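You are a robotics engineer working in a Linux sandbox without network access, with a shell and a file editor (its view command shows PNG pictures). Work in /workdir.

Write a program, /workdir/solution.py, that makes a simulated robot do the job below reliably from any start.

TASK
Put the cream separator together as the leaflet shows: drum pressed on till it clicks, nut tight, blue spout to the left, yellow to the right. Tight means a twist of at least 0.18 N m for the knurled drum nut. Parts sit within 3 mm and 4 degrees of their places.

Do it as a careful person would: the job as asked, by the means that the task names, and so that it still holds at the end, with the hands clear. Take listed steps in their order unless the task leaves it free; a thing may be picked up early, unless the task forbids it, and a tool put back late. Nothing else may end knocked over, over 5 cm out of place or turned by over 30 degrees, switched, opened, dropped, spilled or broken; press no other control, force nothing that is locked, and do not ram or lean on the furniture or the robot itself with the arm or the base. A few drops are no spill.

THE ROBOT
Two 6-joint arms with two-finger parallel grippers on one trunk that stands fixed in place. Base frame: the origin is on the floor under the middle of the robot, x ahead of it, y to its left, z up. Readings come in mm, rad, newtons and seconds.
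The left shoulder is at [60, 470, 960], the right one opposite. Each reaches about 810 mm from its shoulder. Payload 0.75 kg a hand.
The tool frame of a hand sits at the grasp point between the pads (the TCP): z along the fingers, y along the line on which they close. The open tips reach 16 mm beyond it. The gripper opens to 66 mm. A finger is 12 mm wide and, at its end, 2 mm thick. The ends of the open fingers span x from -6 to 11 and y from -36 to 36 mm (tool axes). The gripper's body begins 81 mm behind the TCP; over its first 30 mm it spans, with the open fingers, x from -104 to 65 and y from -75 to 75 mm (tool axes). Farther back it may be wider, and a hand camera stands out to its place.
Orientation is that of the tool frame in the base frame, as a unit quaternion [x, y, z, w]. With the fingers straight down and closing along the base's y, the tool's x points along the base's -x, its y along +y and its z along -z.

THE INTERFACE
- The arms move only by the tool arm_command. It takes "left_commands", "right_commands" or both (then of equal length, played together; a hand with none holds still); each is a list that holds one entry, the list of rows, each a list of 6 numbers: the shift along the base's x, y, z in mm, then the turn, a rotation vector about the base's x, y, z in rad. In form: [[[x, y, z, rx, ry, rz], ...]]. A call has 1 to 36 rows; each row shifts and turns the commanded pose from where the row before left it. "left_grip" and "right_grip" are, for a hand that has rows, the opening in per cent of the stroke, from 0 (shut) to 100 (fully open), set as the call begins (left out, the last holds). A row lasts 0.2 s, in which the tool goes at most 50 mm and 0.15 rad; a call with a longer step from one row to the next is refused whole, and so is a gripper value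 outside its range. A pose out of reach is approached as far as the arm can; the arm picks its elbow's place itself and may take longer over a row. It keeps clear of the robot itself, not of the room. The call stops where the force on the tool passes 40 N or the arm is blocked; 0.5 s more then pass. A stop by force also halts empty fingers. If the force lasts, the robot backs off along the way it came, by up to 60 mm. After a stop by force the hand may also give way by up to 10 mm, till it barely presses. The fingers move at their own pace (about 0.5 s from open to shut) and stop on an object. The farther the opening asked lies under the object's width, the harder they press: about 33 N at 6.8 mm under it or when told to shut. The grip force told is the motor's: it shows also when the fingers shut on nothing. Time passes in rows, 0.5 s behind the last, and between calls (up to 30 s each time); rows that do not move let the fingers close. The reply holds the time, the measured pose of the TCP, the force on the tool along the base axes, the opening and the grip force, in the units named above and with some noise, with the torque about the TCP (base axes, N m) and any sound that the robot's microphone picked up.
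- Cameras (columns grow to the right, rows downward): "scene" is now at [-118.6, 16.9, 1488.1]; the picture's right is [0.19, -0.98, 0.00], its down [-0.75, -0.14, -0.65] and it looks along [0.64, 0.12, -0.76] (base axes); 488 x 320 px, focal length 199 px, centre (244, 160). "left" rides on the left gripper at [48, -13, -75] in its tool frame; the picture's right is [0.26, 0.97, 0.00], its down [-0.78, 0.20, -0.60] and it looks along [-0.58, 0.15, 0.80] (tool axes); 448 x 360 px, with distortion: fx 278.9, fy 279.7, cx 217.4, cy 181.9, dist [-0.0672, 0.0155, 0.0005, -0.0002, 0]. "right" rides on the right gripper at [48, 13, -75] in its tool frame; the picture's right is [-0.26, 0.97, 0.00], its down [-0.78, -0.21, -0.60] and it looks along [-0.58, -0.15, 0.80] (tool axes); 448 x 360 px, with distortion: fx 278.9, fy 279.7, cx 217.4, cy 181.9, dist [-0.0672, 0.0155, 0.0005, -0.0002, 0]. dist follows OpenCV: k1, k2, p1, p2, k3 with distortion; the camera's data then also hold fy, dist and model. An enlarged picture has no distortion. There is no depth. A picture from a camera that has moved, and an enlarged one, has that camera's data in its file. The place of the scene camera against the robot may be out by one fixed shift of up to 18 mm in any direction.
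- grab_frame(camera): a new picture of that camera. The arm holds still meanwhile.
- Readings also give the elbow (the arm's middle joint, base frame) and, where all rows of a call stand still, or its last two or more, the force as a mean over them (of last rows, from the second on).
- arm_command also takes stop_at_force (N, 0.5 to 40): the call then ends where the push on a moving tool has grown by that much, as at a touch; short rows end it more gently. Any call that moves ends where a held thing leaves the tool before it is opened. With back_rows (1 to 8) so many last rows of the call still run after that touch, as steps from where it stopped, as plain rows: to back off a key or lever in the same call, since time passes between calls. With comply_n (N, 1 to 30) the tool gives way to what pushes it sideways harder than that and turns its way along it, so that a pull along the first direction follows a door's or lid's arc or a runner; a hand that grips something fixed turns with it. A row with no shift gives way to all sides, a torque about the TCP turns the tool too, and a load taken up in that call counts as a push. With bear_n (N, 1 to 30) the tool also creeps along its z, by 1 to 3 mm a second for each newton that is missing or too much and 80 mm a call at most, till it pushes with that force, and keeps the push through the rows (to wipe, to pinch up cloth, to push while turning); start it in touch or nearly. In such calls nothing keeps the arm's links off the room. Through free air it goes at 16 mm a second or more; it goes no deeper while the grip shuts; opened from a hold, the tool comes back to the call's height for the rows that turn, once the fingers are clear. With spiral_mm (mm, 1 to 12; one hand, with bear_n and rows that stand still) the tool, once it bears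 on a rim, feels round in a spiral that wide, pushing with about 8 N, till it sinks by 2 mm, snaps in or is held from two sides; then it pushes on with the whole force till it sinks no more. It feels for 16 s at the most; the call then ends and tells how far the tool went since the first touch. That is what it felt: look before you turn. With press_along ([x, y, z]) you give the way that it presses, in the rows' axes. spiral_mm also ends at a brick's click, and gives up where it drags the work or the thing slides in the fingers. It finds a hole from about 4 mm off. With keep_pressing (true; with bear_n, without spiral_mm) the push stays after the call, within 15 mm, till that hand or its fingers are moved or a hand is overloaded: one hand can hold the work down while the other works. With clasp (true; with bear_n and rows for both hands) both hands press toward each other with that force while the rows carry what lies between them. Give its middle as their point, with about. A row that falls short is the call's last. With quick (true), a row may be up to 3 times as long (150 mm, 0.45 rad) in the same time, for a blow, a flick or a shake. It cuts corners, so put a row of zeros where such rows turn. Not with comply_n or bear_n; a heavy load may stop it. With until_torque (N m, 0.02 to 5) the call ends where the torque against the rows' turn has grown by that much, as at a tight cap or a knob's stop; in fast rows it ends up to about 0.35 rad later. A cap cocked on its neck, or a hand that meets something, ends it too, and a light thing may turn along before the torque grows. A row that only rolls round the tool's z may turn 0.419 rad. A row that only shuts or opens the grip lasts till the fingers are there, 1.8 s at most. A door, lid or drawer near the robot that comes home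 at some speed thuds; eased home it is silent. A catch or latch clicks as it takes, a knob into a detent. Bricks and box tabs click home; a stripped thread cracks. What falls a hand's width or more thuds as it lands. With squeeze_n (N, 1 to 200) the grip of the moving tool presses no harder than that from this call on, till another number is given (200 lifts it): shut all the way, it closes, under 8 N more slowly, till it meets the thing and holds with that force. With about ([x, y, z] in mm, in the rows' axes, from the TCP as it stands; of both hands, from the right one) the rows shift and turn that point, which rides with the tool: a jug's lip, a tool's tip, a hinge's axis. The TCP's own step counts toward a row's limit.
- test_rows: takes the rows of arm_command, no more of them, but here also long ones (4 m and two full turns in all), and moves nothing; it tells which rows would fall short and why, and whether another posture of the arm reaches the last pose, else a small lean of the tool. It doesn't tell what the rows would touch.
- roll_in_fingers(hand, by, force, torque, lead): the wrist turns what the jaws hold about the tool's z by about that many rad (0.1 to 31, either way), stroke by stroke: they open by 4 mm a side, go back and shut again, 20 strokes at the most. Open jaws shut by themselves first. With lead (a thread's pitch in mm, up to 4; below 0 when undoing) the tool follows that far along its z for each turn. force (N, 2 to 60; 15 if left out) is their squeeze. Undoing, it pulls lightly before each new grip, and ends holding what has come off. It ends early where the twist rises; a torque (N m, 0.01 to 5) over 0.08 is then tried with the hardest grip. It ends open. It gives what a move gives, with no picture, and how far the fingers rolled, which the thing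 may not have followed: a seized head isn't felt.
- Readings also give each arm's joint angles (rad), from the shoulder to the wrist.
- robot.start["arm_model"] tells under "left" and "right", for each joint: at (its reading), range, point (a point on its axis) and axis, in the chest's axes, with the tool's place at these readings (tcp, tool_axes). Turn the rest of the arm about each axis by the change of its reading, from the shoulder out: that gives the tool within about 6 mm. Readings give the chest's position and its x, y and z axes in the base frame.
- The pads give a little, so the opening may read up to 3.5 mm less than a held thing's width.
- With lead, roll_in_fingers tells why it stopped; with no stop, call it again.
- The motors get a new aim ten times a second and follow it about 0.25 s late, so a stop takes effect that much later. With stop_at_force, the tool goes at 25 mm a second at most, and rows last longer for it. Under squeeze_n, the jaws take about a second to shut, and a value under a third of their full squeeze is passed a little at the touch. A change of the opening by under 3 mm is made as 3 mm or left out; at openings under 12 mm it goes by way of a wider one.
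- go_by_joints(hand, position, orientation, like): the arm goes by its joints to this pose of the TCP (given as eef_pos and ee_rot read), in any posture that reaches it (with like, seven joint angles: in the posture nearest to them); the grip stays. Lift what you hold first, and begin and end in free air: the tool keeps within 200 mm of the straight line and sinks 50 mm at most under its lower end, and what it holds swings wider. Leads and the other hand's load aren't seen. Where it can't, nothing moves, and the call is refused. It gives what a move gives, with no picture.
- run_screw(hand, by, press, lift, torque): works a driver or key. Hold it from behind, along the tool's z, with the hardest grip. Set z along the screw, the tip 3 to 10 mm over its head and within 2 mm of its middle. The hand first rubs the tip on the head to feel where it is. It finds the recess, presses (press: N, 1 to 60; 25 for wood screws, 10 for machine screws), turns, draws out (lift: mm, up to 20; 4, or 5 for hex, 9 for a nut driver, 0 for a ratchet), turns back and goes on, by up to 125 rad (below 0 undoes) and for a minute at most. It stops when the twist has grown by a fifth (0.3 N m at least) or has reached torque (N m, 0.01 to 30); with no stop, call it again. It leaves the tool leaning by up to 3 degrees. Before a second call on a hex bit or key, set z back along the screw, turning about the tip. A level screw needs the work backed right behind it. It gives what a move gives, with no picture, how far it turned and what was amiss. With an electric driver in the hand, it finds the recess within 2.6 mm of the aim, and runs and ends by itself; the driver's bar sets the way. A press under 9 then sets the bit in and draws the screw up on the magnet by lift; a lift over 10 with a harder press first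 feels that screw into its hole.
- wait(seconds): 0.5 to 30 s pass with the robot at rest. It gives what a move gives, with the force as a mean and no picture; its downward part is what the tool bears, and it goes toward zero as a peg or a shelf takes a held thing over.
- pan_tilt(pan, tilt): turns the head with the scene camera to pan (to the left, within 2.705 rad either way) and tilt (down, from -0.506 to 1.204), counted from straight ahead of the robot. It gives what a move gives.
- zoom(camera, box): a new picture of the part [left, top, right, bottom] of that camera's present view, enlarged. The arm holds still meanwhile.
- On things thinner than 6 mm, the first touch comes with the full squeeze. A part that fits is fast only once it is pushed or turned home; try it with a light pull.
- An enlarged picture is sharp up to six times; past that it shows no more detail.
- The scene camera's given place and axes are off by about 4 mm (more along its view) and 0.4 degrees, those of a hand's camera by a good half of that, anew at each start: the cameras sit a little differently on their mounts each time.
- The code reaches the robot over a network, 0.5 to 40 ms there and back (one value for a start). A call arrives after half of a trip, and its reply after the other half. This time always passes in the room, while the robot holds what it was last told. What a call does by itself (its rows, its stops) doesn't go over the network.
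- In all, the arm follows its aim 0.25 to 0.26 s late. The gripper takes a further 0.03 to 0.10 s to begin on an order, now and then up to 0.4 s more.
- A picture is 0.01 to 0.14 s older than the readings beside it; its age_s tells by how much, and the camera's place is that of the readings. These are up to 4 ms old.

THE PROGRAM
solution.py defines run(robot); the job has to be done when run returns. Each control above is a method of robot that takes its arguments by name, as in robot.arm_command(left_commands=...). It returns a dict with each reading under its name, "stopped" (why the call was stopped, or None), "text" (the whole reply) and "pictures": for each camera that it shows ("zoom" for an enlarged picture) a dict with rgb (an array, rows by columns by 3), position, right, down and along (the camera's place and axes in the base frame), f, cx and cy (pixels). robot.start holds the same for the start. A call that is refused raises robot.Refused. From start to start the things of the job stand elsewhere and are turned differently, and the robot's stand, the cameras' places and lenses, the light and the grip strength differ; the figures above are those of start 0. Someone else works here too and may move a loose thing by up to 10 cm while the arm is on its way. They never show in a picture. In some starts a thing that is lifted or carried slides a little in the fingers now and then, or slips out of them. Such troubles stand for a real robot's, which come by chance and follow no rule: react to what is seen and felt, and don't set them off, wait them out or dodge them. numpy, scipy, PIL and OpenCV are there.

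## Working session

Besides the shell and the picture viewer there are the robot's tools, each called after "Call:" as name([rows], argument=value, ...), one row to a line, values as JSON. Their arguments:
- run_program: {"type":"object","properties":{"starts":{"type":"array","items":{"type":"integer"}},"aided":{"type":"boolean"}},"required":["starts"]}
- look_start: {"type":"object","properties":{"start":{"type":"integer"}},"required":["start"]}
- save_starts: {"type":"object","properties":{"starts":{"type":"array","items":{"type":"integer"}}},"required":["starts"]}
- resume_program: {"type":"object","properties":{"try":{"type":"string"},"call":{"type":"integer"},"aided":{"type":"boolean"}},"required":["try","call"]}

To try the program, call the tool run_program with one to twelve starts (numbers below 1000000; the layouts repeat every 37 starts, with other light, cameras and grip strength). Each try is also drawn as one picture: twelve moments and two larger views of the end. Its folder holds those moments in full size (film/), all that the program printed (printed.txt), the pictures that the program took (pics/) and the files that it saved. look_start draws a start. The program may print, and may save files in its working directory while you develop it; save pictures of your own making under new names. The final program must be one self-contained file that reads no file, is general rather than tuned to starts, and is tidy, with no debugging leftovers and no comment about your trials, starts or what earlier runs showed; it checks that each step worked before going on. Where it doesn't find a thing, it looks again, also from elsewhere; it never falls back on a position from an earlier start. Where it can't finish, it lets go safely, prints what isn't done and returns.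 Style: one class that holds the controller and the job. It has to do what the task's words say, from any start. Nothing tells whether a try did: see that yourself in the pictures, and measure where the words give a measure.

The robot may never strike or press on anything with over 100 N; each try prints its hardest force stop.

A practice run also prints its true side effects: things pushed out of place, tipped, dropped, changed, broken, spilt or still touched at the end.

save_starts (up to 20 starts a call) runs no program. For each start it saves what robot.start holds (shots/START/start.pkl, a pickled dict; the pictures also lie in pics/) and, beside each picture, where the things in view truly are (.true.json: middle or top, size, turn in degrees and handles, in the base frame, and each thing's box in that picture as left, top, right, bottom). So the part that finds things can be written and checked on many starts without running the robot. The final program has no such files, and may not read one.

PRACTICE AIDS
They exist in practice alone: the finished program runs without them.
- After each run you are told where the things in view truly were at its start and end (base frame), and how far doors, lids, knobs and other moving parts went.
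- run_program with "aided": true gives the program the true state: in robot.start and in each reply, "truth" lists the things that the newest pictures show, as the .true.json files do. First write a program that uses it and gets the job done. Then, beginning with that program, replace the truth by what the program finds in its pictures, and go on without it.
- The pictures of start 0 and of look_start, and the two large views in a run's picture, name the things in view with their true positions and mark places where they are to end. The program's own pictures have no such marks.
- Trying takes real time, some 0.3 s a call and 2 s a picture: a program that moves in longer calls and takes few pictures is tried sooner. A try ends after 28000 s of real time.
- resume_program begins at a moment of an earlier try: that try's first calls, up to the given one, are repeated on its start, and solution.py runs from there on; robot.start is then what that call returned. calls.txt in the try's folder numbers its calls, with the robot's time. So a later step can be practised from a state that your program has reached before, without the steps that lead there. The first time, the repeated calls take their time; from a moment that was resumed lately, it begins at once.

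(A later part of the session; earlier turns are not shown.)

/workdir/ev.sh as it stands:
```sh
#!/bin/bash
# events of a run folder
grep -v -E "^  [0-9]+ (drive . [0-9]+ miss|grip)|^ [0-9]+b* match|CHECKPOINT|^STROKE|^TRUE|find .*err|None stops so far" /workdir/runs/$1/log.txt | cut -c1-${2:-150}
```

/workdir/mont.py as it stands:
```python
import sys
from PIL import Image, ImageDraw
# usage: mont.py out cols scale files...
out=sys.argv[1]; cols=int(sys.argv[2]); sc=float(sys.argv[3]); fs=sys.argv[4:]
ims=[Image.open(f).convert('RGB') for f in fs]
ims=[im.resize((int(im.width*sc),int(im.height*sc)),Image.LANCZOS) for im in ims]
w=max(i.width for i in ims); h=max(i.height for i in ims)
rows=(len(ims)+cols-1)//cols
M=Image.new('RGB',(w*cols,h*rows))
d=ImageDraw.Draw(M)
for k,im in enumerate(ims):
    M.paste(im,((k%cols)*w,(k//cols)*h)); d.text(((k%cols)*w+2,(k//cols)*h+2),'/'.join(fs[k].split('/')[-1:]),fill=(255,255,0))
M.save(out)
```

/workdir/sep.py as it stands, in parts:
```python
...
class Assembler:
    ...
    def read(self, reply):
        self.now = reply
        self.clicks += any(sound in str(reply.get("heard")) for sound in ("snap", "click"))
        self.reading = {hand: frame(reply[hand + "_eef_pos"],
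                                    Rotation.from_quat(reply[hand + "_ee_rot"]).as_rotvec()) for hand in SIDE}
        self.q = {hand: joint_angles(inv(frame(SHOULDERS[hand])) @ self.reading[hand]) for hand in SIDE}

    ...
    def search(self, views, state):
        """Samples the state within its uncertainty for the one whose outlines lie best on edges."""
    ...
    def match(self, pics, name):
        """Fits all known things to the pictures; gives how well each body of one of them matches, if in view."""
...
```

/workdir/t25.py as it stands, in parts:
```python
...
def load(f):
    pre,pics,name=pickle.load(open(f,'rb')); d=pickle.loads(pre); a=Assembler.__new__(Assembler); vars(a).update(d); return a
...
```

View /workdir/v/a.png

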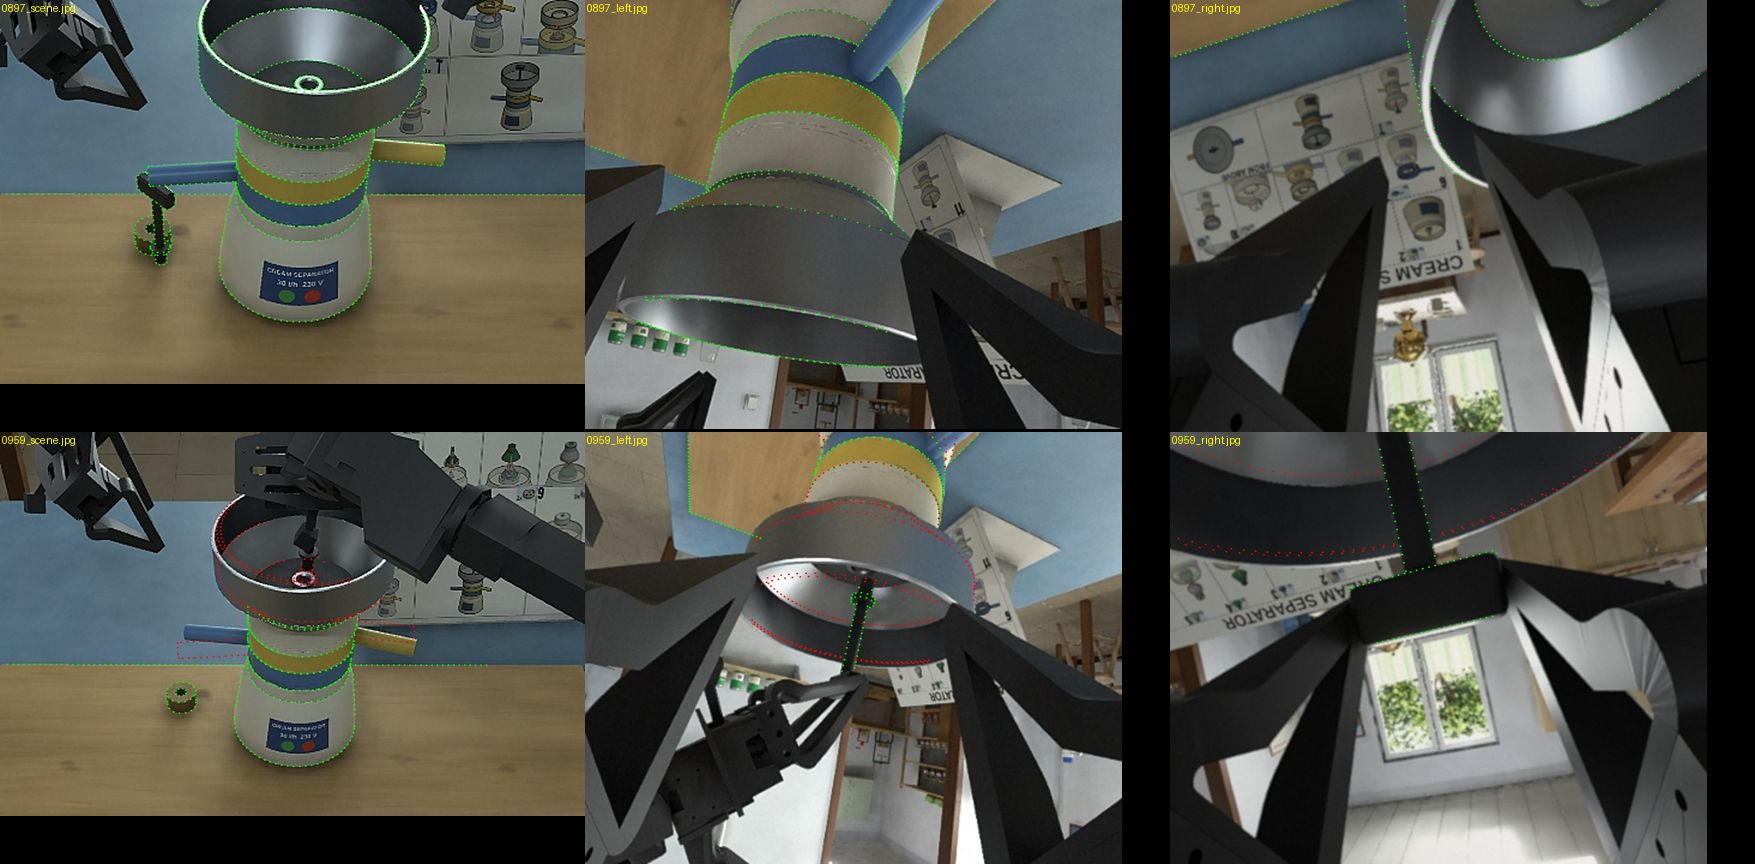

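```bash
cd /workdir; ./ev.sh 041_start65 170 | head -70; grep -E "find stopper" runs/041_start65/log.txt; python mont.py v/a.png 3 0.7 runs/041_start65/ov/0911_left.jpg runs/041_start65/ov/0918_left.jpg runs/041_start65/ov/0924_scene.jpg; cat runs/041_start65/printed.txt | tail -30 | cut -c1-250
```

```text
 10 find leaflet 6.0 2s (232.0 -314.8 -7.3 tilt 30.3 1.3 yaw 3.4) 
PLAN stopper left w44 tilt 50->50 final False cost 16.7 4.9s
PLAN drum right w14 tilt 30->30 final True cost 0.7 0.0s
   !69 arm_command None heard: snap
 69 PRESS True
TRANSFER drum True [0.11 0.33 0.03 0.  ]
PLAN cone right w22 tilt 24->30 final True cost 1.4 0.1s
TRANSFER cone True [0.48 0.4  0.44 0.  ]
PLAN cover right w35 tilt 31->30 final True cost 1.5 0.1s
TRANSFER cover True [0.22 0.47 0.23 0.  ]
PLAN nut right w29 tilt 30->30 final True cost 1.1 0.0s
TRANSFER nut True [0.26 0.34 0.49 0.  ]
HEADING 0.0
PLAN stopper left w44 tilt 45->45 final False cost 15.3 1.7s
PLAN blue spout right w3 tilt 0->0 final False cost 9.1 0.7s
TRANSFER blue spout True 
PLAN blue spout right w3 tilt 30->30 final True cost 1.0 0.0s
TRANSFER blue spout True [0.28 0.07 0.15 0.39]
PLAN yellow spout right w50 tilt 30->30 final True cost 1.7 0.1s
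TRANSFER yellow spout True [0.37 0.22 0.15 0.28]
PLAN chamber right w3 tilt 30->30 final True cost 0.5 0.1s
TRANSFER chamber True [0.43 0.27 0.25 0.  ]
PLAN float left w43 tilt 0->0 final False cost 8.6 0.3s
TRANSFER float True 
PLAN float right w43 tilt 30->30 final True cost 0.6 0.1s
TRANSFER float True [0.39 0.19 0.23 0.  ]
PLAN bowl left w4 tilt 0->0 final False cost 8.7 0.4s
TRANSFER bowl True 
PLAN bowl right w4 tilt 30->30 final True cost 0.7 0.1s
TRANSFER bowl True [0.1  0.09 0.04 0.  ]
PLAN stopper left w44 tilt 40->40 final False cost 15.1 2.0s
TRANSFER stopper True 
PLAN stopper right w44 tilt 55->55 final True cost 2.6 0.3s
 1002 PRESS True
 1029 SETTLE False
 1040 SETTLE False
 1079 SETTLE False
TRANSFER stopper True [0.89 0.3  1.8  0.  ]
PLAN stopper right w44 tilt 58->60 final True cost 2.2 0.4s
 1153 PRESS True
TRANSFER stopper True [0.2  0.16 0.5  0.  ]
INSPECT ['blue spout', 'yellow spout']
EST blu[ 0.6 -1. ]163.8 yel[-0.3 -1.9]-15.5 cha[-0.5 -0.5] flo[-0.4  0.8] bow[-1.1  1. ] sto[-1.5  0.7]90.0
TRU blu[12. -2.]163/886 yel[-9.  0.]-15/912 cha[0. 0.]-51/943 flo[-2.  0.]-85/949 bow[-1.  1.]-161/1000 sto[-1.  1.]-90/1018 motor [565.0, -75.0] -90.0
PLAN blue spout left w19 tilt 41->41 final True cost 2.6 0.1s
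TRANSFER blue spout True [0.24 0.27 0.44 0.25]
INSPECT ['bowl', 'stopper']
EST blu[-0.2 -0.1]179.6 yel[-0.9 -0.7]0.8 cha[-1.5  0.5] flo[-1.6  1.9] bow[-2.4  1.9] sto[-2.2  1.6]105.9
TRU blu[0. 1.]180/886 yel[0. 0.]1/912 cha[-1.  1.]-35/943 flo[-3.  1.]-68/949 bow[-2.  2.]-145/1000 sto[-2.  2.]-74/1018 motor [565.0, -75.0] -90.0
PLAN bowl right w4 tilt 37->38 final True cost 0.7 0.1s
TRANSFER bowl True [1.51 0.6  0.04 0.  ]
INSPECT []
EST blu[-0.2 -0.1]179.6 yel[-0.3 -0.3]0.7 cha[-0.3  1.1] flo[0.  1.9] bow[-0.8  1.4] sto[-0.5  1.1]106.5
TRU blu[0. 1.]180/886 yel[1. 0.]1/912 cha[0. 1.]-35/943 flo[-1.  1.]-68/949 bow[0. 2.]-144/1000 sto[0. 2.]-74/1018 motor [565.0, -75.0] -90.0
END calls 1309 real 3241s sim 1342s cpu 110s {'grab_frame': (122, 63), 'zoom': (531, 242), 'arm_command': (636, 2763), 'pan_tilt': (1, 1), 'wait': (19, 19)}
 10 find stopper 2.9 33s (12.5 136.1 -0.0 tilt -0.1 0.2 yaw 42.9) err[-0.6  0.3  0.1] tt0
The separator is put together.
```

View /workdir/v/a.png

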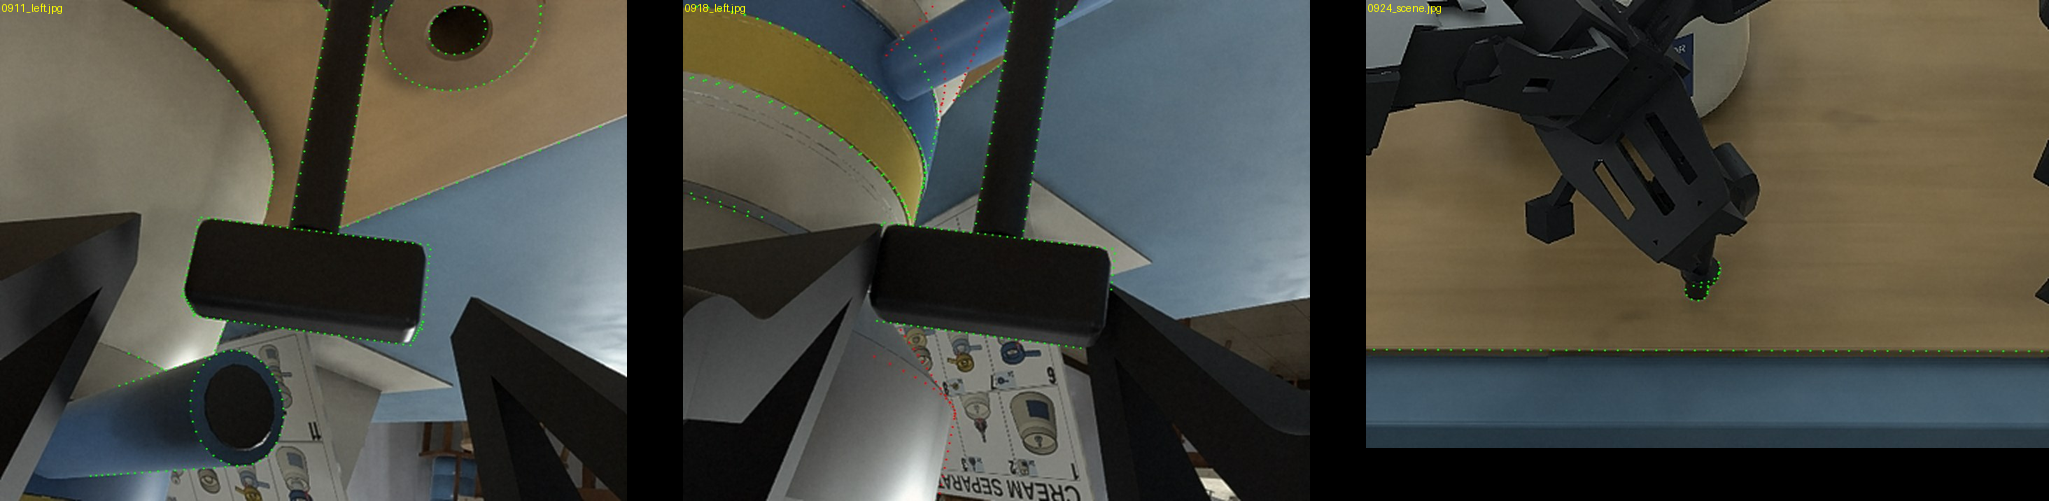

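```bash
cd /workdir; awk '/PLAN stopper left w44 tilt 65/{f=1} f' runs/041_start66/log.txt | grep -v "None stops" | cut -c1-210; grep -n cKDTree src/*.py; grep "find stopper" runs/041_start66/log.txt | head -1
```

```text
PLAN stopper left w44 tilt 65->65 final True cost 6.9 0.3s
CHECKPOINT sto733 call 734
  735 drive r 3 miss [1.4 -0.2 -0.1|-0.3 -0.2 0.1] F [ 4 -1  3] w66.0 
  736 grip l 64 -> 63.8 f0.0
  737 drive l 19 miss [1.9 -0.4 5.9|-0.5 -0.8 -0.4] F [-7  2  2] w63.8 
 0738 match stopper q0.47/0.16 L:boa14,sto47/25,sto16/68,yel49 (119.0 175.8 -8.1 tilt -0.1 -0.0 yaw 15.6) err[ 8.9  2.8 -8. ] tt0
 0738b match stopper q0.93/0.34 L:sto93/27,sto34/70,yel49 (109.5 175.7 -8.0 tilt 0.2 -0.1 yaw 15.2) err[-0.3  2.6 -7.9] tt0
 738 APPROACH False
TRANSFER stopper False [206.38 216.53   0.21   0.  ]
TRUE stopper [110.  173.   -0.1] yaw 16.0 tilt 0 foot [  0. 104.] motor [466.0, -76.0, 820.0] -90.0
PLAN stopper left w44 tilt 69->70 final True cost 8.1 0.4s
CHECKPOINT sto744 call 745
  746 drive l 3 miss [1.5 -2.3 4.5|-0.3 -0.9 -0.4] F [ 2 -1  2] w63.8 
 0747 match stopper q0.99/0.06 L:sto99/22,sto6/54 (109.8 174.5 -8.2 tilt 0.3 -0.7 yaw 13.5) err[ 0.1  0.9 -8.1] tt0
 0747b match stopper q0.99/0.16 L:sto99/21,sto16/54 (109.8 174.7 -8.3 tilt 0.3 -0.7 yaw 13.5) err[ 0.1  1.  -8.2] tt0
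  748 drive l 4 miss [1.9 1.0 1.9|-0.6 -0.5 -0.5] F [-7  3  1] w63.8 
 0749 match stopper q0.96/0.73 L:sto96/33,sto73/61,yel48 (110.0 173.2 -1.0 tilt 0.5 -0.4 yaw 17.1) err[ 0.4 -0.2 -0.9] tt0
  750 drive l 3 miss [1.6 -0.9 1.6|-0.1 -0.6 -0.6] F [ 9 -3 -4] w63.8 
 0751 match stopper q0.93/0.81 L:sto93/29,sto81/73 (109.2 173.9 -1.0 tilt 0.7 -1.2 yaw 16.5) err[-0.2 -0.2 -0.9] tt0
  752 drive l 1 miss [0.7 0.6 0.3|-0.2 0.1 0.1] F [-1  1 -3] w63.8 
  753 drive l 1 miss [0.4 0.7 -0.0|-0.1 0.1 -0.2] F [-1  1 -1] w63.8 
  754 drive l 1 miss [0.8 -0.2 0.4|-0.2 0.1 0.1] F [ 7 -1 -4] w63.8 
  755 grip l 0 -> 44.2 f26.9
  756 drive l 2 miss [0.8 -1.1 0.5|-0.4 -0.2 0.1] F [ 7 -3 -3] w44.2 
 0757 match stopper q0.93/0.87 L:sto93/31,sto87/52 (110.5 173.2 13.6 tilt 1.1 -1.3 yaw 16.7) err[-0.4 -0.1 -1.3] tt1
  758 drive l 32 miss [-3.9 -0.3 3.3|-0.7 0.0 -0.2] F [-6 10 -2] w43.2 
  759 drive r 3 miss [0.8 -1.7 1.0|-0.2 -0.2 -0.1] F [-5 -3 -2] w66.0 
  760 drive l 2 miss [-1.4 -0.7 2.7|-0.4 -0.2 -0.0] F [1 0 1] w43.2 
  761 drive l 1 miss [-1.4 -0.4 2.0|-0.3 -0.1 0.1] F [-3  3 -1] w43.2 
  762 drive l 1 miss [-1.3 -0.4 1.8|-0.3 -0.1 0.1] F [ 0 -1  2] w43.2 
  763 drive l 1 miss [-0.2 -0.2 1.0|-0.3 -0.1 0.1] F [-1  2  2] w43.2 
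 0768 match stopper q0.73/0.34 S: L:sto89/31,sto62/55 R:sto72/110,sto5/37 S: R:sto64/50,sto0/13 (4.0 0.0 231.5 tilt -1.5 0.2 yaw 90.0) err[ 1.6  0.2 -0.4] tt2
 0768b match stopper q0.52/0.45 S: L:sto85/31,sto75/51 R:sto36/110,sto9/36 S: R:sto67/50,sto29/13 (3.8 -0.0 231.4 tilt -1.4 0.3 yaw 82.9) err[ 1.5  0.2 -0.5] tt2
 0768bb match stopper q0.70/0.67 S: L:sto89/29,sto83/56 R:sto67/112,sto51/38 S: R:sto64/50,sto44/14 (4.1 -0.1 231.6 tilt -1.9 0.1 yaw 80.3) err[ 1.4  0.  -0.4] tt2
 768 SETTLE False
 0773 match stopper q0.74/0.71 S: L:sto92/30,sto86/54 R:sto73/110,sto56/35 S: R:sto65/48,sto48/13 (4.2 0.2 231.2 tilt -1.6 0.0 yaw 79.9) err[ 1.8  0.2 -0.7] tt2
 773 SETTLE False
 0778 match stopper q0.75/0.75 S: L:sto92/30,sto87/54 R:sto74/110,sto64/35 S: R:sto66/48,sto50/13 (4.4 0.4 231.0 tilt -1.5 -0.0 yaw 79.6) err[2.  0.3 0.1] tt2
 778 SETTLE False
 0783 match stopper q0.75/0.73 S: L:sto95/30,sto86/55 R:sto75/110,sto60/37 S: R:sto61/48,sto52/13 (4.4 0.6 230.8 tilt -1.5 -0.1 yaw 79.4) err[ 1.   0.5 -0.1] tt2
 783 ALIGN False
 783 INSERT False
  784 drive l 32 miss [2.1 1.4 0.0|-0.0 -0.4 0.0] F [-6  3  2] w43.2 
  785 drive l 2 miss [1.1 2.4 -1.5|0.1 -0.5 0.1] F [-4  2  6] w43.2 {'push': 3, 'learn': False}
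  786 drive l 1 miss [0.4 -0.7 1.4|-0.3 -0.3 -0.1] F [-2  1  0] w43.2 {'learn': False}
 786 PUT_BACK None
  787 grip l 64 -> 64.2 f0.0
  788 drive l 6 miss [0.9 -1.3 -0.4|-0.7 -0.3 -0.1] F [ 7 -3 -3] w64.2 
 0791 match stopper q0.04/0.06 S:sto5/53,sto1/30 L:sto4/25,sto10/46 R: (113.5 174.4 -0.5 tilt -0.2 -0.8 yaw 16.7) err[-52.7 -37.4  50.6] tt93
 0791b match stopper q0.11/0.08 S:sto15/53,sto4/30 L:sto2/27,sto11/46 R: (113.5 174.4 -0.5 tilt -0.2 -0.8 yaw 16.7) err[-52.7 -37.4  50.6] tt93
TRANSFER stopper False 
TRUE stopper [166.  211.  -51.1] yaw -72.0 tilt 93 foot [-12.  13.] motor [466.0, -76.0, 820.0] -90.0
 797 ASTRAY ['stopper'] []
  798 drive l 3 miss [-0.7 0.0 -0.5|0.1 -0.8 -0.2] F [3 0 2] w64.2 
  799 drive r 3 miss [0.6 0.0 -0.2|0.1 0.1 0.3] F [3 0 2] w66.0 
 805 ASTRAY ['stopper'] []
 805 find stopper 2.5 6s (120.9 196.0 -0.2 tilt 71.6 18.1 yaw 108.2) err[ 4.3  1.2 -3.8] tt93
PLAN stopper None
  812 drive l 3 miss [0.7 0.1 -0.7|-0.2 -0.4 0.2] F [-4  7 -2] w64.2 
 0813 match motor q0.85 L:mot85/68 (0.0 0.0 0.0 tilt 0.0 -0.0) err[ 0.  -0.   0.2] tt0
 813 find stopper 1.7 5s (120.9 195.3 -1.3 tilt 71.0 19.0 yaw 109.0) err[ 4.2  1.3 -2.6] tt93
  814 drive l 3 miss [-0.9 -0.7 0.3|0.3 -0.3 -0.1] F [ 2 -1  2] w64.2 
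PLAN stopper None
END calls 814 real 1999s sim 947s cpu 90s {'arm_command': (377, 1662), 'grab_frame': (65, 31), 'pan_tilt': (1, 1), 'zoom': (358, 154), 'wait': (13, 12)}
src/a_head.py:14:from scipy.spatial import ConvexHull, cKDTree
 10 find stopper 2.9 25s (119.4 174.5 -8.1 tilt -0.1 0.0 yaw 15.3) err[ 9.3  1.5 -8. ] tt0
```

```bash
cd /workdir; for d in runs/03[4-9]_* runs/04[01]_*; do l=$(grep -E "^TRU " $d/log.txt 2>/dev/null| tail -1 | cut -c1-170); [ -n "$l" ] && echo "$(basename $d) $l"; done; cat t26.py | head -30
```

```text
036_start51 TRU [('blu', array([-2.,  0.]), -179.0), ('yel', array([-1.,  1.]), 0.0), ('cha', array([-1.,  0.]), -108.0), ('flo', array([ 0., -1.]), 30.0), ('bow', array([-1., -1.]),
036_start53 TRU [('blu', array([0., 0.]), 180.0), ('yel', array([-1.,  0.]), 1.0), ('cha', array([-1.,  0.]), -161.0), ('flo', array([-1.,  0.]), 56.0), ('bow', array([-1., -1.]), -1
036_start57 TRU [('blu', array([0., 0.]), 180.0), ('yel', array([ 1., -2.]), 0.0), ('cha', array([ 2., -1.]), -110.0), ('flo', array([1., 0.]), -171.0)]
036_start62 TRU [('blu', array([ 3., -1.]), 176.0), ('yel', array([ 2., -1.]), 2.0), ('cha', array([0., 0.]), -123.0), ('flo', array([0., 0.]), 102.0), ('bow', array([0., 1.]), -108.
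037_start62 TRU blu[1. 0.]-180/886 yel[ 0. -1.]0/912 cha[ 1. -1.]-125/943 flo[ 2. -1.]100/949 bow[3. 0.]-110/1000 sto[ 2. -1.]94/1018 motor [515.0, -125.0] -90.0
038_start49 TRU blu[1. 0.]-180/886 yel[ 1. -1.]1/912 cha[1. 0.]-118/943 flo[ 1. -1.]53/949 bow[0. 0.]-40/1000 sto[0. 0.]90/1018 motor [514.0, -26.0] -90.0
038_start56 TRU blu[1. 1.]180/886 yel[1. 0.]0/912 cha[ 0. -1.]-162/943 flo[-1. -3.]-27/949 bow[0. 0.]-161/1000 sto[ 1. -1.]-90/1018 motor [564.0, 77.0] -90.0
038_start61 TRU blu[0. 1.]179/886 yel[-1.  1.]1/912 cha[-1.  0.]-65/943 flo[-1.  0.]-29/949 bow[-1.  0.]-104/1000 sto[-2.  0.]-90/1018 motor [514.0, 25.0] -90.0
040_start41 TRU blu[0. 0.]180/886 yel[-1.  1.]0/912 cha[-2.  1.]-127/943 flo[-1.  1.]56/949 bow[-2.  0.]-20/1000 sto[-2.  0.]-90/1018 motor [516.0, -27.0] -90.0
040_start43 TRU blu[-1.  0.]-180/886 yel[-2.  0.]0/912 cha[-1.  0.]-7/943 flo[-1. -1.]26/949 bow[-1.  1.]-4/1000 sto[-1.  1.]91/1018 motor [565.0, -75.0] -90.0
040_start44 TRU blu[-2.  0.]-180/886 yel[-1.  0.]1/912 cha[-2.  0.]66/943 flo[-3.  0.]37/949 bow[-3.  0.]-88/1000 sto[-3.  0.]-91/1018 motor [566.0, -125.0] -90.0
040_start45 TRU blu[-1.  0.]180/886 yel[-2.  0.]-1/912 cha[-2.  0.]136/943 flo[-2. -1.]-168/949 bow[-2. -1.]161/1000 sto[-2.  0.]89/1018 motor [516.0, -25.0] -90.0
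040_start48 TRU blu[0. 0.]-180/886 yel[0. 0.]1/912 cha[0. 1.]-101/943 flo[-1.  1.]-92/949 bow[1. 0.]-50/1000 sto[0. 0.]90/1018 motor [516.0, -26.0] -90.0
041_start50 TRU blu[0. 1.]180/886 yel[-2.  0.]-1/912 cha[-1.  0.]-128/943 flo[0. 0.]-157/949 bow[-1.  0.]27/1000 sto[-1.  0.]-90/1018 motor [515.0, -26.0] -90.0
041_start52 TRU blu[0. 1.]-180/886 yel[0. 0.]1/912 cha[1. 1.]101/943 flo[1. 1.]-162/949 bow[0. 0.]-45/1000 sto[0. 0.]90/1018 motor [515.0, -25.0] -90.0
041_start55 TRU blu[0. 0.]-180/886 yel[0. 1.]0/912 cha[1. 1.]-92/943 flo[1. 1.]-101/949 bow[1. 1.]54/1000 sto[0. 1.]90/1018 motor [515.0, -25.0] -90.0
041_start60 TRU blu[ 1. -1.]178/886 yel[-1. -1.]-1/912 cha[-1.  1.]-110/943 flo[-1.  0.]-53/949 bow[-1.  1.]-143/1000 sto[-1.  0.]90/1018 motor [515.0, -24.0] -90.0
041_start63 TRU blu[-1.  1.]180/886 yel[-2.  1.]0/912 cha[-2.  0.]-110/943 flo[-1. -1.]-165/949 bow[-1. -1.]161/1000 sto[-1. -1.]90/1018 motor [516.0, -25.0] -90.0
041_start64 TRU blu[-1.  1.]-180/886 yel[0. 0.]1/912 cha[-1. -1.]-60/943 flo[ 0. -1.]-148/949 bow[0. 1.]-60/1000 sto[-1.  0.]-90/1018 motor [515.0, -25.0] -89.0
041_start65 TRU blu[0. 1.]180/886 yel[1. 0.]1/912 cha[0. 1.]-35/943 flo[-1.  1.]-68/949 bow[0. 2.]-144/1000 sto[0. 2.]-74/1018 motor [565.0, -75.0] -90.0
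041_start69 TRU blu[1. 0.]178/886 yel[0. 0.]0/912 cha[0. 0.]-28/943 flo[ 1. -1.]37/949 bow[0. 0.]-93/1000 sto[0. 0.]91/1018 motor [515.0, 27.0] -90.0
import sys,pickle,glob,re; sys.path.insert(0,'/workdir')
from dev import *
import sep
def mkpic(d):
    g=d['given']; p=picture(d['camera'],dict(position=g[:3,3],right=g[:3,0],down=g[:3,1],along=g[:3,2],rgb=d['rgb'],dist=d['bend'],f=d['focal'][0],fy=d['focal'][1],cx=d['centre'][0]+.5,cy=d['centre'][1]+.5)); return p
cases=[]
for run in sorted(glob.glob('runs/0[34][01568]_start*')):
    if not os.path.exists(run+'/log.txt'): continue
    for l in open(run+'/log.txt'):
        m=re.match(r' (\d+) match stopper q\S+ ([LR]:\S+) \(',l)
        if m and 'tt0' in l and os.path.exists(f'{run}/ov/{m[1]}.pkl'):
            pre,pics,name=pickle.load(open(f'{run}/ov/{m[1]}.pkl','rb')); d=pickle.loads(pre); a=Assembler.__new__(Assembler); vars(a).update(d)
            if 'stopper' in a.held or lean(a.pose('stopper'))>0.01 or abs(a.pose('stopper')[2,3]-758)>1.5 and abs(a.pose('stopper')[2,3]-750)>1.5: continue
            cases.append((pre,mkpic(pics[0]),run,m[1]))
print(len(cases)); cases=cases[::max(1,len(cases)//36)]
def ev(p):
    a_,b_,z0,z1,r,rs=p
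    SHAPES['stopper'][1]=box((-a_,a_),(-b_,b_),(z0,z1),4,rounding=r)
    SHAPES['stopper'][0].profile[5:7,0]=rs
    out=[]
    for pre,pic,run,n in cases:
        a=Assembler.__new__(Assembler); vars(a).update(pickle.loads(pre)); a.loosen('stopper',(1,1,.3,0,0,.03))
        views=a.views([pic],['stopper'],a.state)
        if len(views)==2:
            st,_=a.refine(views,a.state); st,_=a.refine(views,st); out.append([v.quality for v in views])
    return np.mean(out,0)
p=np.array([22,5.8,87,104.2,2.5,4.7]); best=ev(p); print(p,best)
for step in (0.4,0.2,0.1):
  for it in range(2):
    for k in range(6):
```

```bash
cd /workdir; for d in runs/04[01]_*; do l=$(grep -E "^(EST|TRU) " $d/log.txt 2>/dev/null| tail -2 | cut -c1-170); [ -n "$l" ] && echo "$(basename $d)
$l"; done; python - <<'E'
import json,glob
f=sorted(glob.glob('/workdir/shots/44/pics/*scene*.true.json')+glob.glob('/workdir/shots/7/pics/*scene*.true.json'))
print(f)
if f: print(json.dumps(json.load(open(f[0])))[:1500])
E
```

```text
040_start41
EST blu[-0.1 -0.1]179.7 yel[-0.4  0.8]0.3 cha[-1.3  0.7] flo[-0.5  0.6] bow[-1.2 -0.2] sto[-0.6 -0.7]90.4
TRU blu[0. 0.]180/886 yel[-1.  1.]0/912 cha[-2.  1.]-127/943 flo[-1.  1.]56/949 bow[-2.  0.]-20/1000 sto[-2.  0.]-90/1018 motor [516.0, -27.0] -90.0
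040_start43
EST blu[-0.4 -0.6]-180.0 yel[-1.1 -0.2]-0.1 cha[-0.   0.2] flo[0.3 0. ] bow[0.3 0.9] sto[0.3 1.3]91.2
TRU blu[-1.  0.]-180/886 yel[-2.  0.]0/912 cha[-1.  0.]-7/943 flo[-1. -1.]26/949 bow[-1.  1.]-4/1000 sto[-1.  1.]91/1018 motor [565.0, -75.0] -90.0
040_start44
EST blu[-0.4 -0.6]-179.9 yel[-0.7 -0.6]0.5 cha[-1.4 -0.4] flo[-1.7 -0.1] bow[-2.1  0. ] sto[-1.7 -0.1]90.1
TRU blu[-2.  0.]-180/886 yel[-1.  0.]1/912 cha[-2.  0.]66/943 flo[-3.  0.]37/949 bow[-3.  0.]-88/1000 sto[-3.  0.]-91/1018 motor [566.0, -125.0] -90.0
040_start45
EST blu[-0.7 -0.4]179.6 yel[-0.6  0.2]-0.7 cha[-1.2 -0.4] flo[-0.6 -0.2] bow[-0.4 -0.8] sto[ 0.3 -0.5]89.9
TRU blu[-1.  0.]180/886 yel[-2.  0.]-1/912 cha[-2.  0.]136/943 flo[-2. -1.]-168/949 bow[-2. -1.]161/1000 sto[-2.  0.]89/1018 motor [516.0, -25.0] -90.0
040_start48
EST blu[0.4 0.2]-180.0 yel[-0.   0.3]0.6 cha[0.8 0.7] flo[0.3 1.1] bow[1.8 0.4] sto[1.7 0.6]90.8
TRU blu[0. 0.]-180/886 yel[0. 0.]1/912 cha[0. 1.]-101/943 flo[-1.  1.]-92/949 bow[1. 0.]-50/1000 sto[0. 0.]90/1018 motor [516.0, -26.0] -90.0
041_start50
EST blu[-0.3  0.2]179.7 yel[-1.2  0. ]-0.9 cha[-0.4 -0.7] flo[ 0.7 -0.9] bow[-0.4  0.1] sto[-0.5 -0.2]90.2
TRU blu[0. 1.]180/886 yel[-2.  0.]-1/912 cha[-1.  0.]-128/943 flo[0. 0.]-157/949 bow[-1.  0.]27/1000 sto[-1.  0.]-90/1018 motor [515.0, -26.0] -90.0
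041_start52
EST blu[-0.3 -0.1]180.0 yel[0.4 0.4]0.5 cha[1.  0.8] flo[1.  0.6] bow[ 0.5 -0. ] sto[-0.1  0.3]-89.4
TRU blu[0. 1.]-180/886 yel[0. 0.]1/912 cha[1. 1.]101/943 flo[1. 1.]-162/949 bow[0. 0.]-45/1000 sto[0. 0.]90/1018 motor [515.0, -25.0] -90.0
041_start55
EST blu[0.2 0.3]-180.0 yel[0.3 0.8]0.3 cha[1.5 1.4] flo[1.4 1.4] bow[0.8 1.6] sto[0.6 1.2]90.2
TRU blu[0. 0.]-180/886 yel[0. 1.]0/912 cha[1. 1.]-92/943 flo[1. 1.]-101/949 bow[1. 1.]54/1000 sto[0. 1.]90/1018 motor [515.0, -25.0] -90.0
041_start60
EST blu[ 0.5 -0.7]178.3 yel[-0.4 -0.4]-1.3 cha[-0.9  0.8] flo[-0.6  0.3] bow[-1.1  0.8] sto[-1.5  0.5]89.8
TRU blu[ 1. -1.]178/886 yel[-1. -1.]-1/912 cha[-1.  1.]-110/943 flo[-1.  0.]-53/949 bow[-1.  1.]-143/1000 sto[-1.  0.]90/1018 motor [515.0, -24.0] -90.0
041_start63
EST blu[-0.5  0.5]179.6 yel[-0.9  0.8]-0.3 cha[-1.  -0.2] flo[-0.1 -0.4] bow[-0.5 -0.4] sto[-0.5 -0.8]90.1
TRU blu[-1.  1.]180/886 yel[-2.  1.]0/912 cha[-2.  0.]-110/943 flo[-1. -1.]-165/949 bow[-1. -1.]161/1000 sto[-1. -1.]90/1018 motor [516.0, -25.0] -90.0
041_start64
EST blu[-0.4  0. ]-179.8 yel[-0.3 -0.2]0.6 cha[-0.3 -0.8] flo[ 0.9 -0.5] bow[0.1 0.9] sto[-0.3  1. ]90.1
TRU blu[-1.  1.]-180/886 yel[0. 0.]1/912 cha[-1. -1.]-60/943 flo[ 0. -1.]-148/949 bow[0. 1.]-60/1000 sto[-1.  0.]-90/1018 motor [515.0, -25.0] -89.0
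041_start65
EST blu[-0.2 -0.1]179.6 yel[-0.3 -0.3]0.7 cha[-0.3  1.1] flo[0.  1.9] bow[-0.8  1.4] sto[-0.5  1.1]106.5
TRU blu[0. 1.]180/886 yel[1. 0.]1/912 cha[0. 1.]-35/943 flo[-1.  1.]-68/949 bow[0. 2.]-144/1000 sto[0. 2.]-74/1018 motor [565.0, -75.0] -90.0
041_start69
EST blu[ 0.4 -0. ]178.3 yel[-0.3  0.1]0.2 cha[-0.4  0.2] flo[ 0.3 -0.9] bow[0.2 0.1] sto[ 0.5 -0.1]91.4
TRU blu[1. 0.]178/886 yel[0. 0.]0/912 cha[0. 0.]-28/943 flo[ 1. -1.]37/949 bow[0. 0.]-93/1000 sto[0. 0.]91/1018 motor [515.0, 27.0] -90.0
['/workdir/shots/7/pics/000_scene.true.json']
{"time_s": 0.0, "things": [{"name": "dividing cone", "centre": [392.0, -173.0, 775.0], "size": [52.0, 52.0, 34.0], "yaw": 88.0, "tilt": 0, "foot_top_z": [758.0, 792.0], "box": [257, 171, 270, 183]}, {"name": "drum cover", "centre": [400.0, -248.0, 780.0], "size": [58.0, 58.0, 44.0], "yaw": -90.0, "tilt": 0, "foot_top_z": [758.0, 802.0], "box": [274, 165, 288, 180]}, {"name": "skim milk spout", "centre": [605.0, -365.0, 774.0], "size": [120.0, 201.0, 32.0], "yaw": 0.0, "tilt": 0, "foot_top_z": [758.0, 790.0], "box": [274, 126, 315, 147]}, {"name": "cream spout", "centre": [409.0, -394.0, 774.0], "size": [120.0, 186.0, 32.0], "yaw": 102.0, "tilt": 0, "foot_top_z": [758.0, 790.0], "box": [301, 151, 335, 187]}, {"name": "float chamber", "centre": [410.0, 72.0, 779.0], "size": [120.0, 120.0, 42.0], "yaw": 85.0, "tilt": 0, "foot_top_z": [758.0, 800.0], "box": [186, 163, 218, 192]}, {"name": "milk float", "centre": [441.0, 245.0, 769.0], "size": [43.0, 43.0, 23.0], "yaw": 87.0, "tilt": 0, "foot_top_z": [758.0, 781.0], "box": [154, 172, 166, 183]}, {"name": "separator bowl", "centre": [580.0, 173.0, 800.0], "size": [184.0, 184.0, 84.0], "yaw": -90.0, "tilt": 0, "foot_top_z": [758.0, 842.0], "box": [156, 136, 199, 162]}, {"name": "milk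 stopper", "centre": [597.0, -11.0, 810.0], "size": [44.0, 20.0, 104.0], "yaw": -38.0, "tilt": 0, "foot_top_z": [758.0, 862.0], "box": [215, 126, 223, 147]}, {"name": "separator drum", "centre": [339.0, -73.0, 791.0], "size": [58.0, 58.0, 69.0], "yaw": 1
```

```bash
cd /workdir; python - <<'E'
import re,glob,numpy as np
for part in ('drum','cone','cover','nut','blue spout','yellow spout','chamber','float','bowl','stopper'):
    v=[];e=[]
    for f in glob.glob('runs/04[01]_*/log.txt')+glob.glob('runs/036_*/log.txt'):
        L=open(f).read().split('\n')
        for i,l in enumerate(L):
            m=re.match(r'TRUE %s \[\s*(\S+)\s+(\S+)\s+(\S+)\s*\]'%part,l)
            if m:
                p=np.array(m.groups(),float)
                if abs(p[:2]).max()<6:
                    v.append(p)
                    for k in range(i-1,i-4,-1):
                        mm=re.search(r'match %s .*err\[\s*(\S+)\s+(\S+)\s+(\S+)\s*\]'%part,L[k])
                        if mm: e.append(np.array(mm.groups(),float)); break
    print(part,len(v),np.mean(v,0).round(2),np.std(v,0).round(2),'est-true',np.mean(e,0).round(2),np.std(e,0).round(2))
E
python - <<'E'
import json
d=json.load(open('/workdir/shots/7/pics/000_scene.true.json'))
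for t in d['things']:
    if 'motor' in t['name'] or 'board' in t['name']: print(t)
E
```

```text
drum 16 [  0.    0.  106.5] [0. 0. 0.] est-true [ 0.11 -0.06  0.37] [0.14 0.06 0.13]
cone 16 [0.00e+00 6.00e-02 1.22e+02] [0.   0.24 0.  ] est-true [0.08 0.08 0.35] [0.36 0.32 0.18]
cover 16 [-1.20e-01 -6.00e-02  1.18e+02] [0.33 0.24 0.  ] est-true [ 0.04 -0.1   0.49] [0.34 0.25 0.13]
nut 32 [  0.    0.  167.5] [0.  0.  5.5] est-true [ 0.27 -0.14 -0.08] [0.27 0.09 0.16]
blue spout 21 [ -0.24  -0.16 112.  ] [0.68 0.56 0.  ] est-true [ 0.28  0.17 -0.09] [0.51 0.39 0.25]
yellow spout 21 [-4.00e-01  9.00e-02  1.38e+02] [0.64 0.62 0.  ] est-true [ 0.25 -0.05 -0.15] [0.5  0.38 0.2 ]
chamber 20 [-7.000e-01 -5.000e-02  1.639e+02] [0.71 0.67 0.  ] est-true [ 0.73 -0.04 -0.56] [0.65 0.36 0.3 ]
float 23 [-3.900e-01 -1.700e-01  1.795e+02] [0.92 0.7  0.  ] est-true [0.43 0.01 0.62] [0.45 0.35 0.21]
bowl 19 [-5.8e-01 -5.0e-02  2.0e+02] [0.99 0.76 0.  ] est-true [ 0.67 -0.01 -0.11] [0.89 0.39 0.35]
stopper 17 [ -0.76  -0.24 207.9 ] [1.06 1.35 0.  ] est-true [ 0.75 -0.06 -0.04] [0.56 0.33 0.37]
{'name': 'separator motor', 'centre': [565.0, -125.0, 820.0], 'size': [152.0, 152.0, 124.0], 'yaw': -90.0, 'tilt': 0, 'foot_top_z': [758.0, 882.0], 'box': [229, 120, 263, 160]}
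{'name': 'dairy board', 'centre': [515.0, -125.0, 764.0], 'size': [800.0, 330.0, 28.0], 'yaw': -90.0, 'tilt': 0, 'foot_top_z': [750.0, 778.0], 'box': [150, 126, 348, 200]}
```

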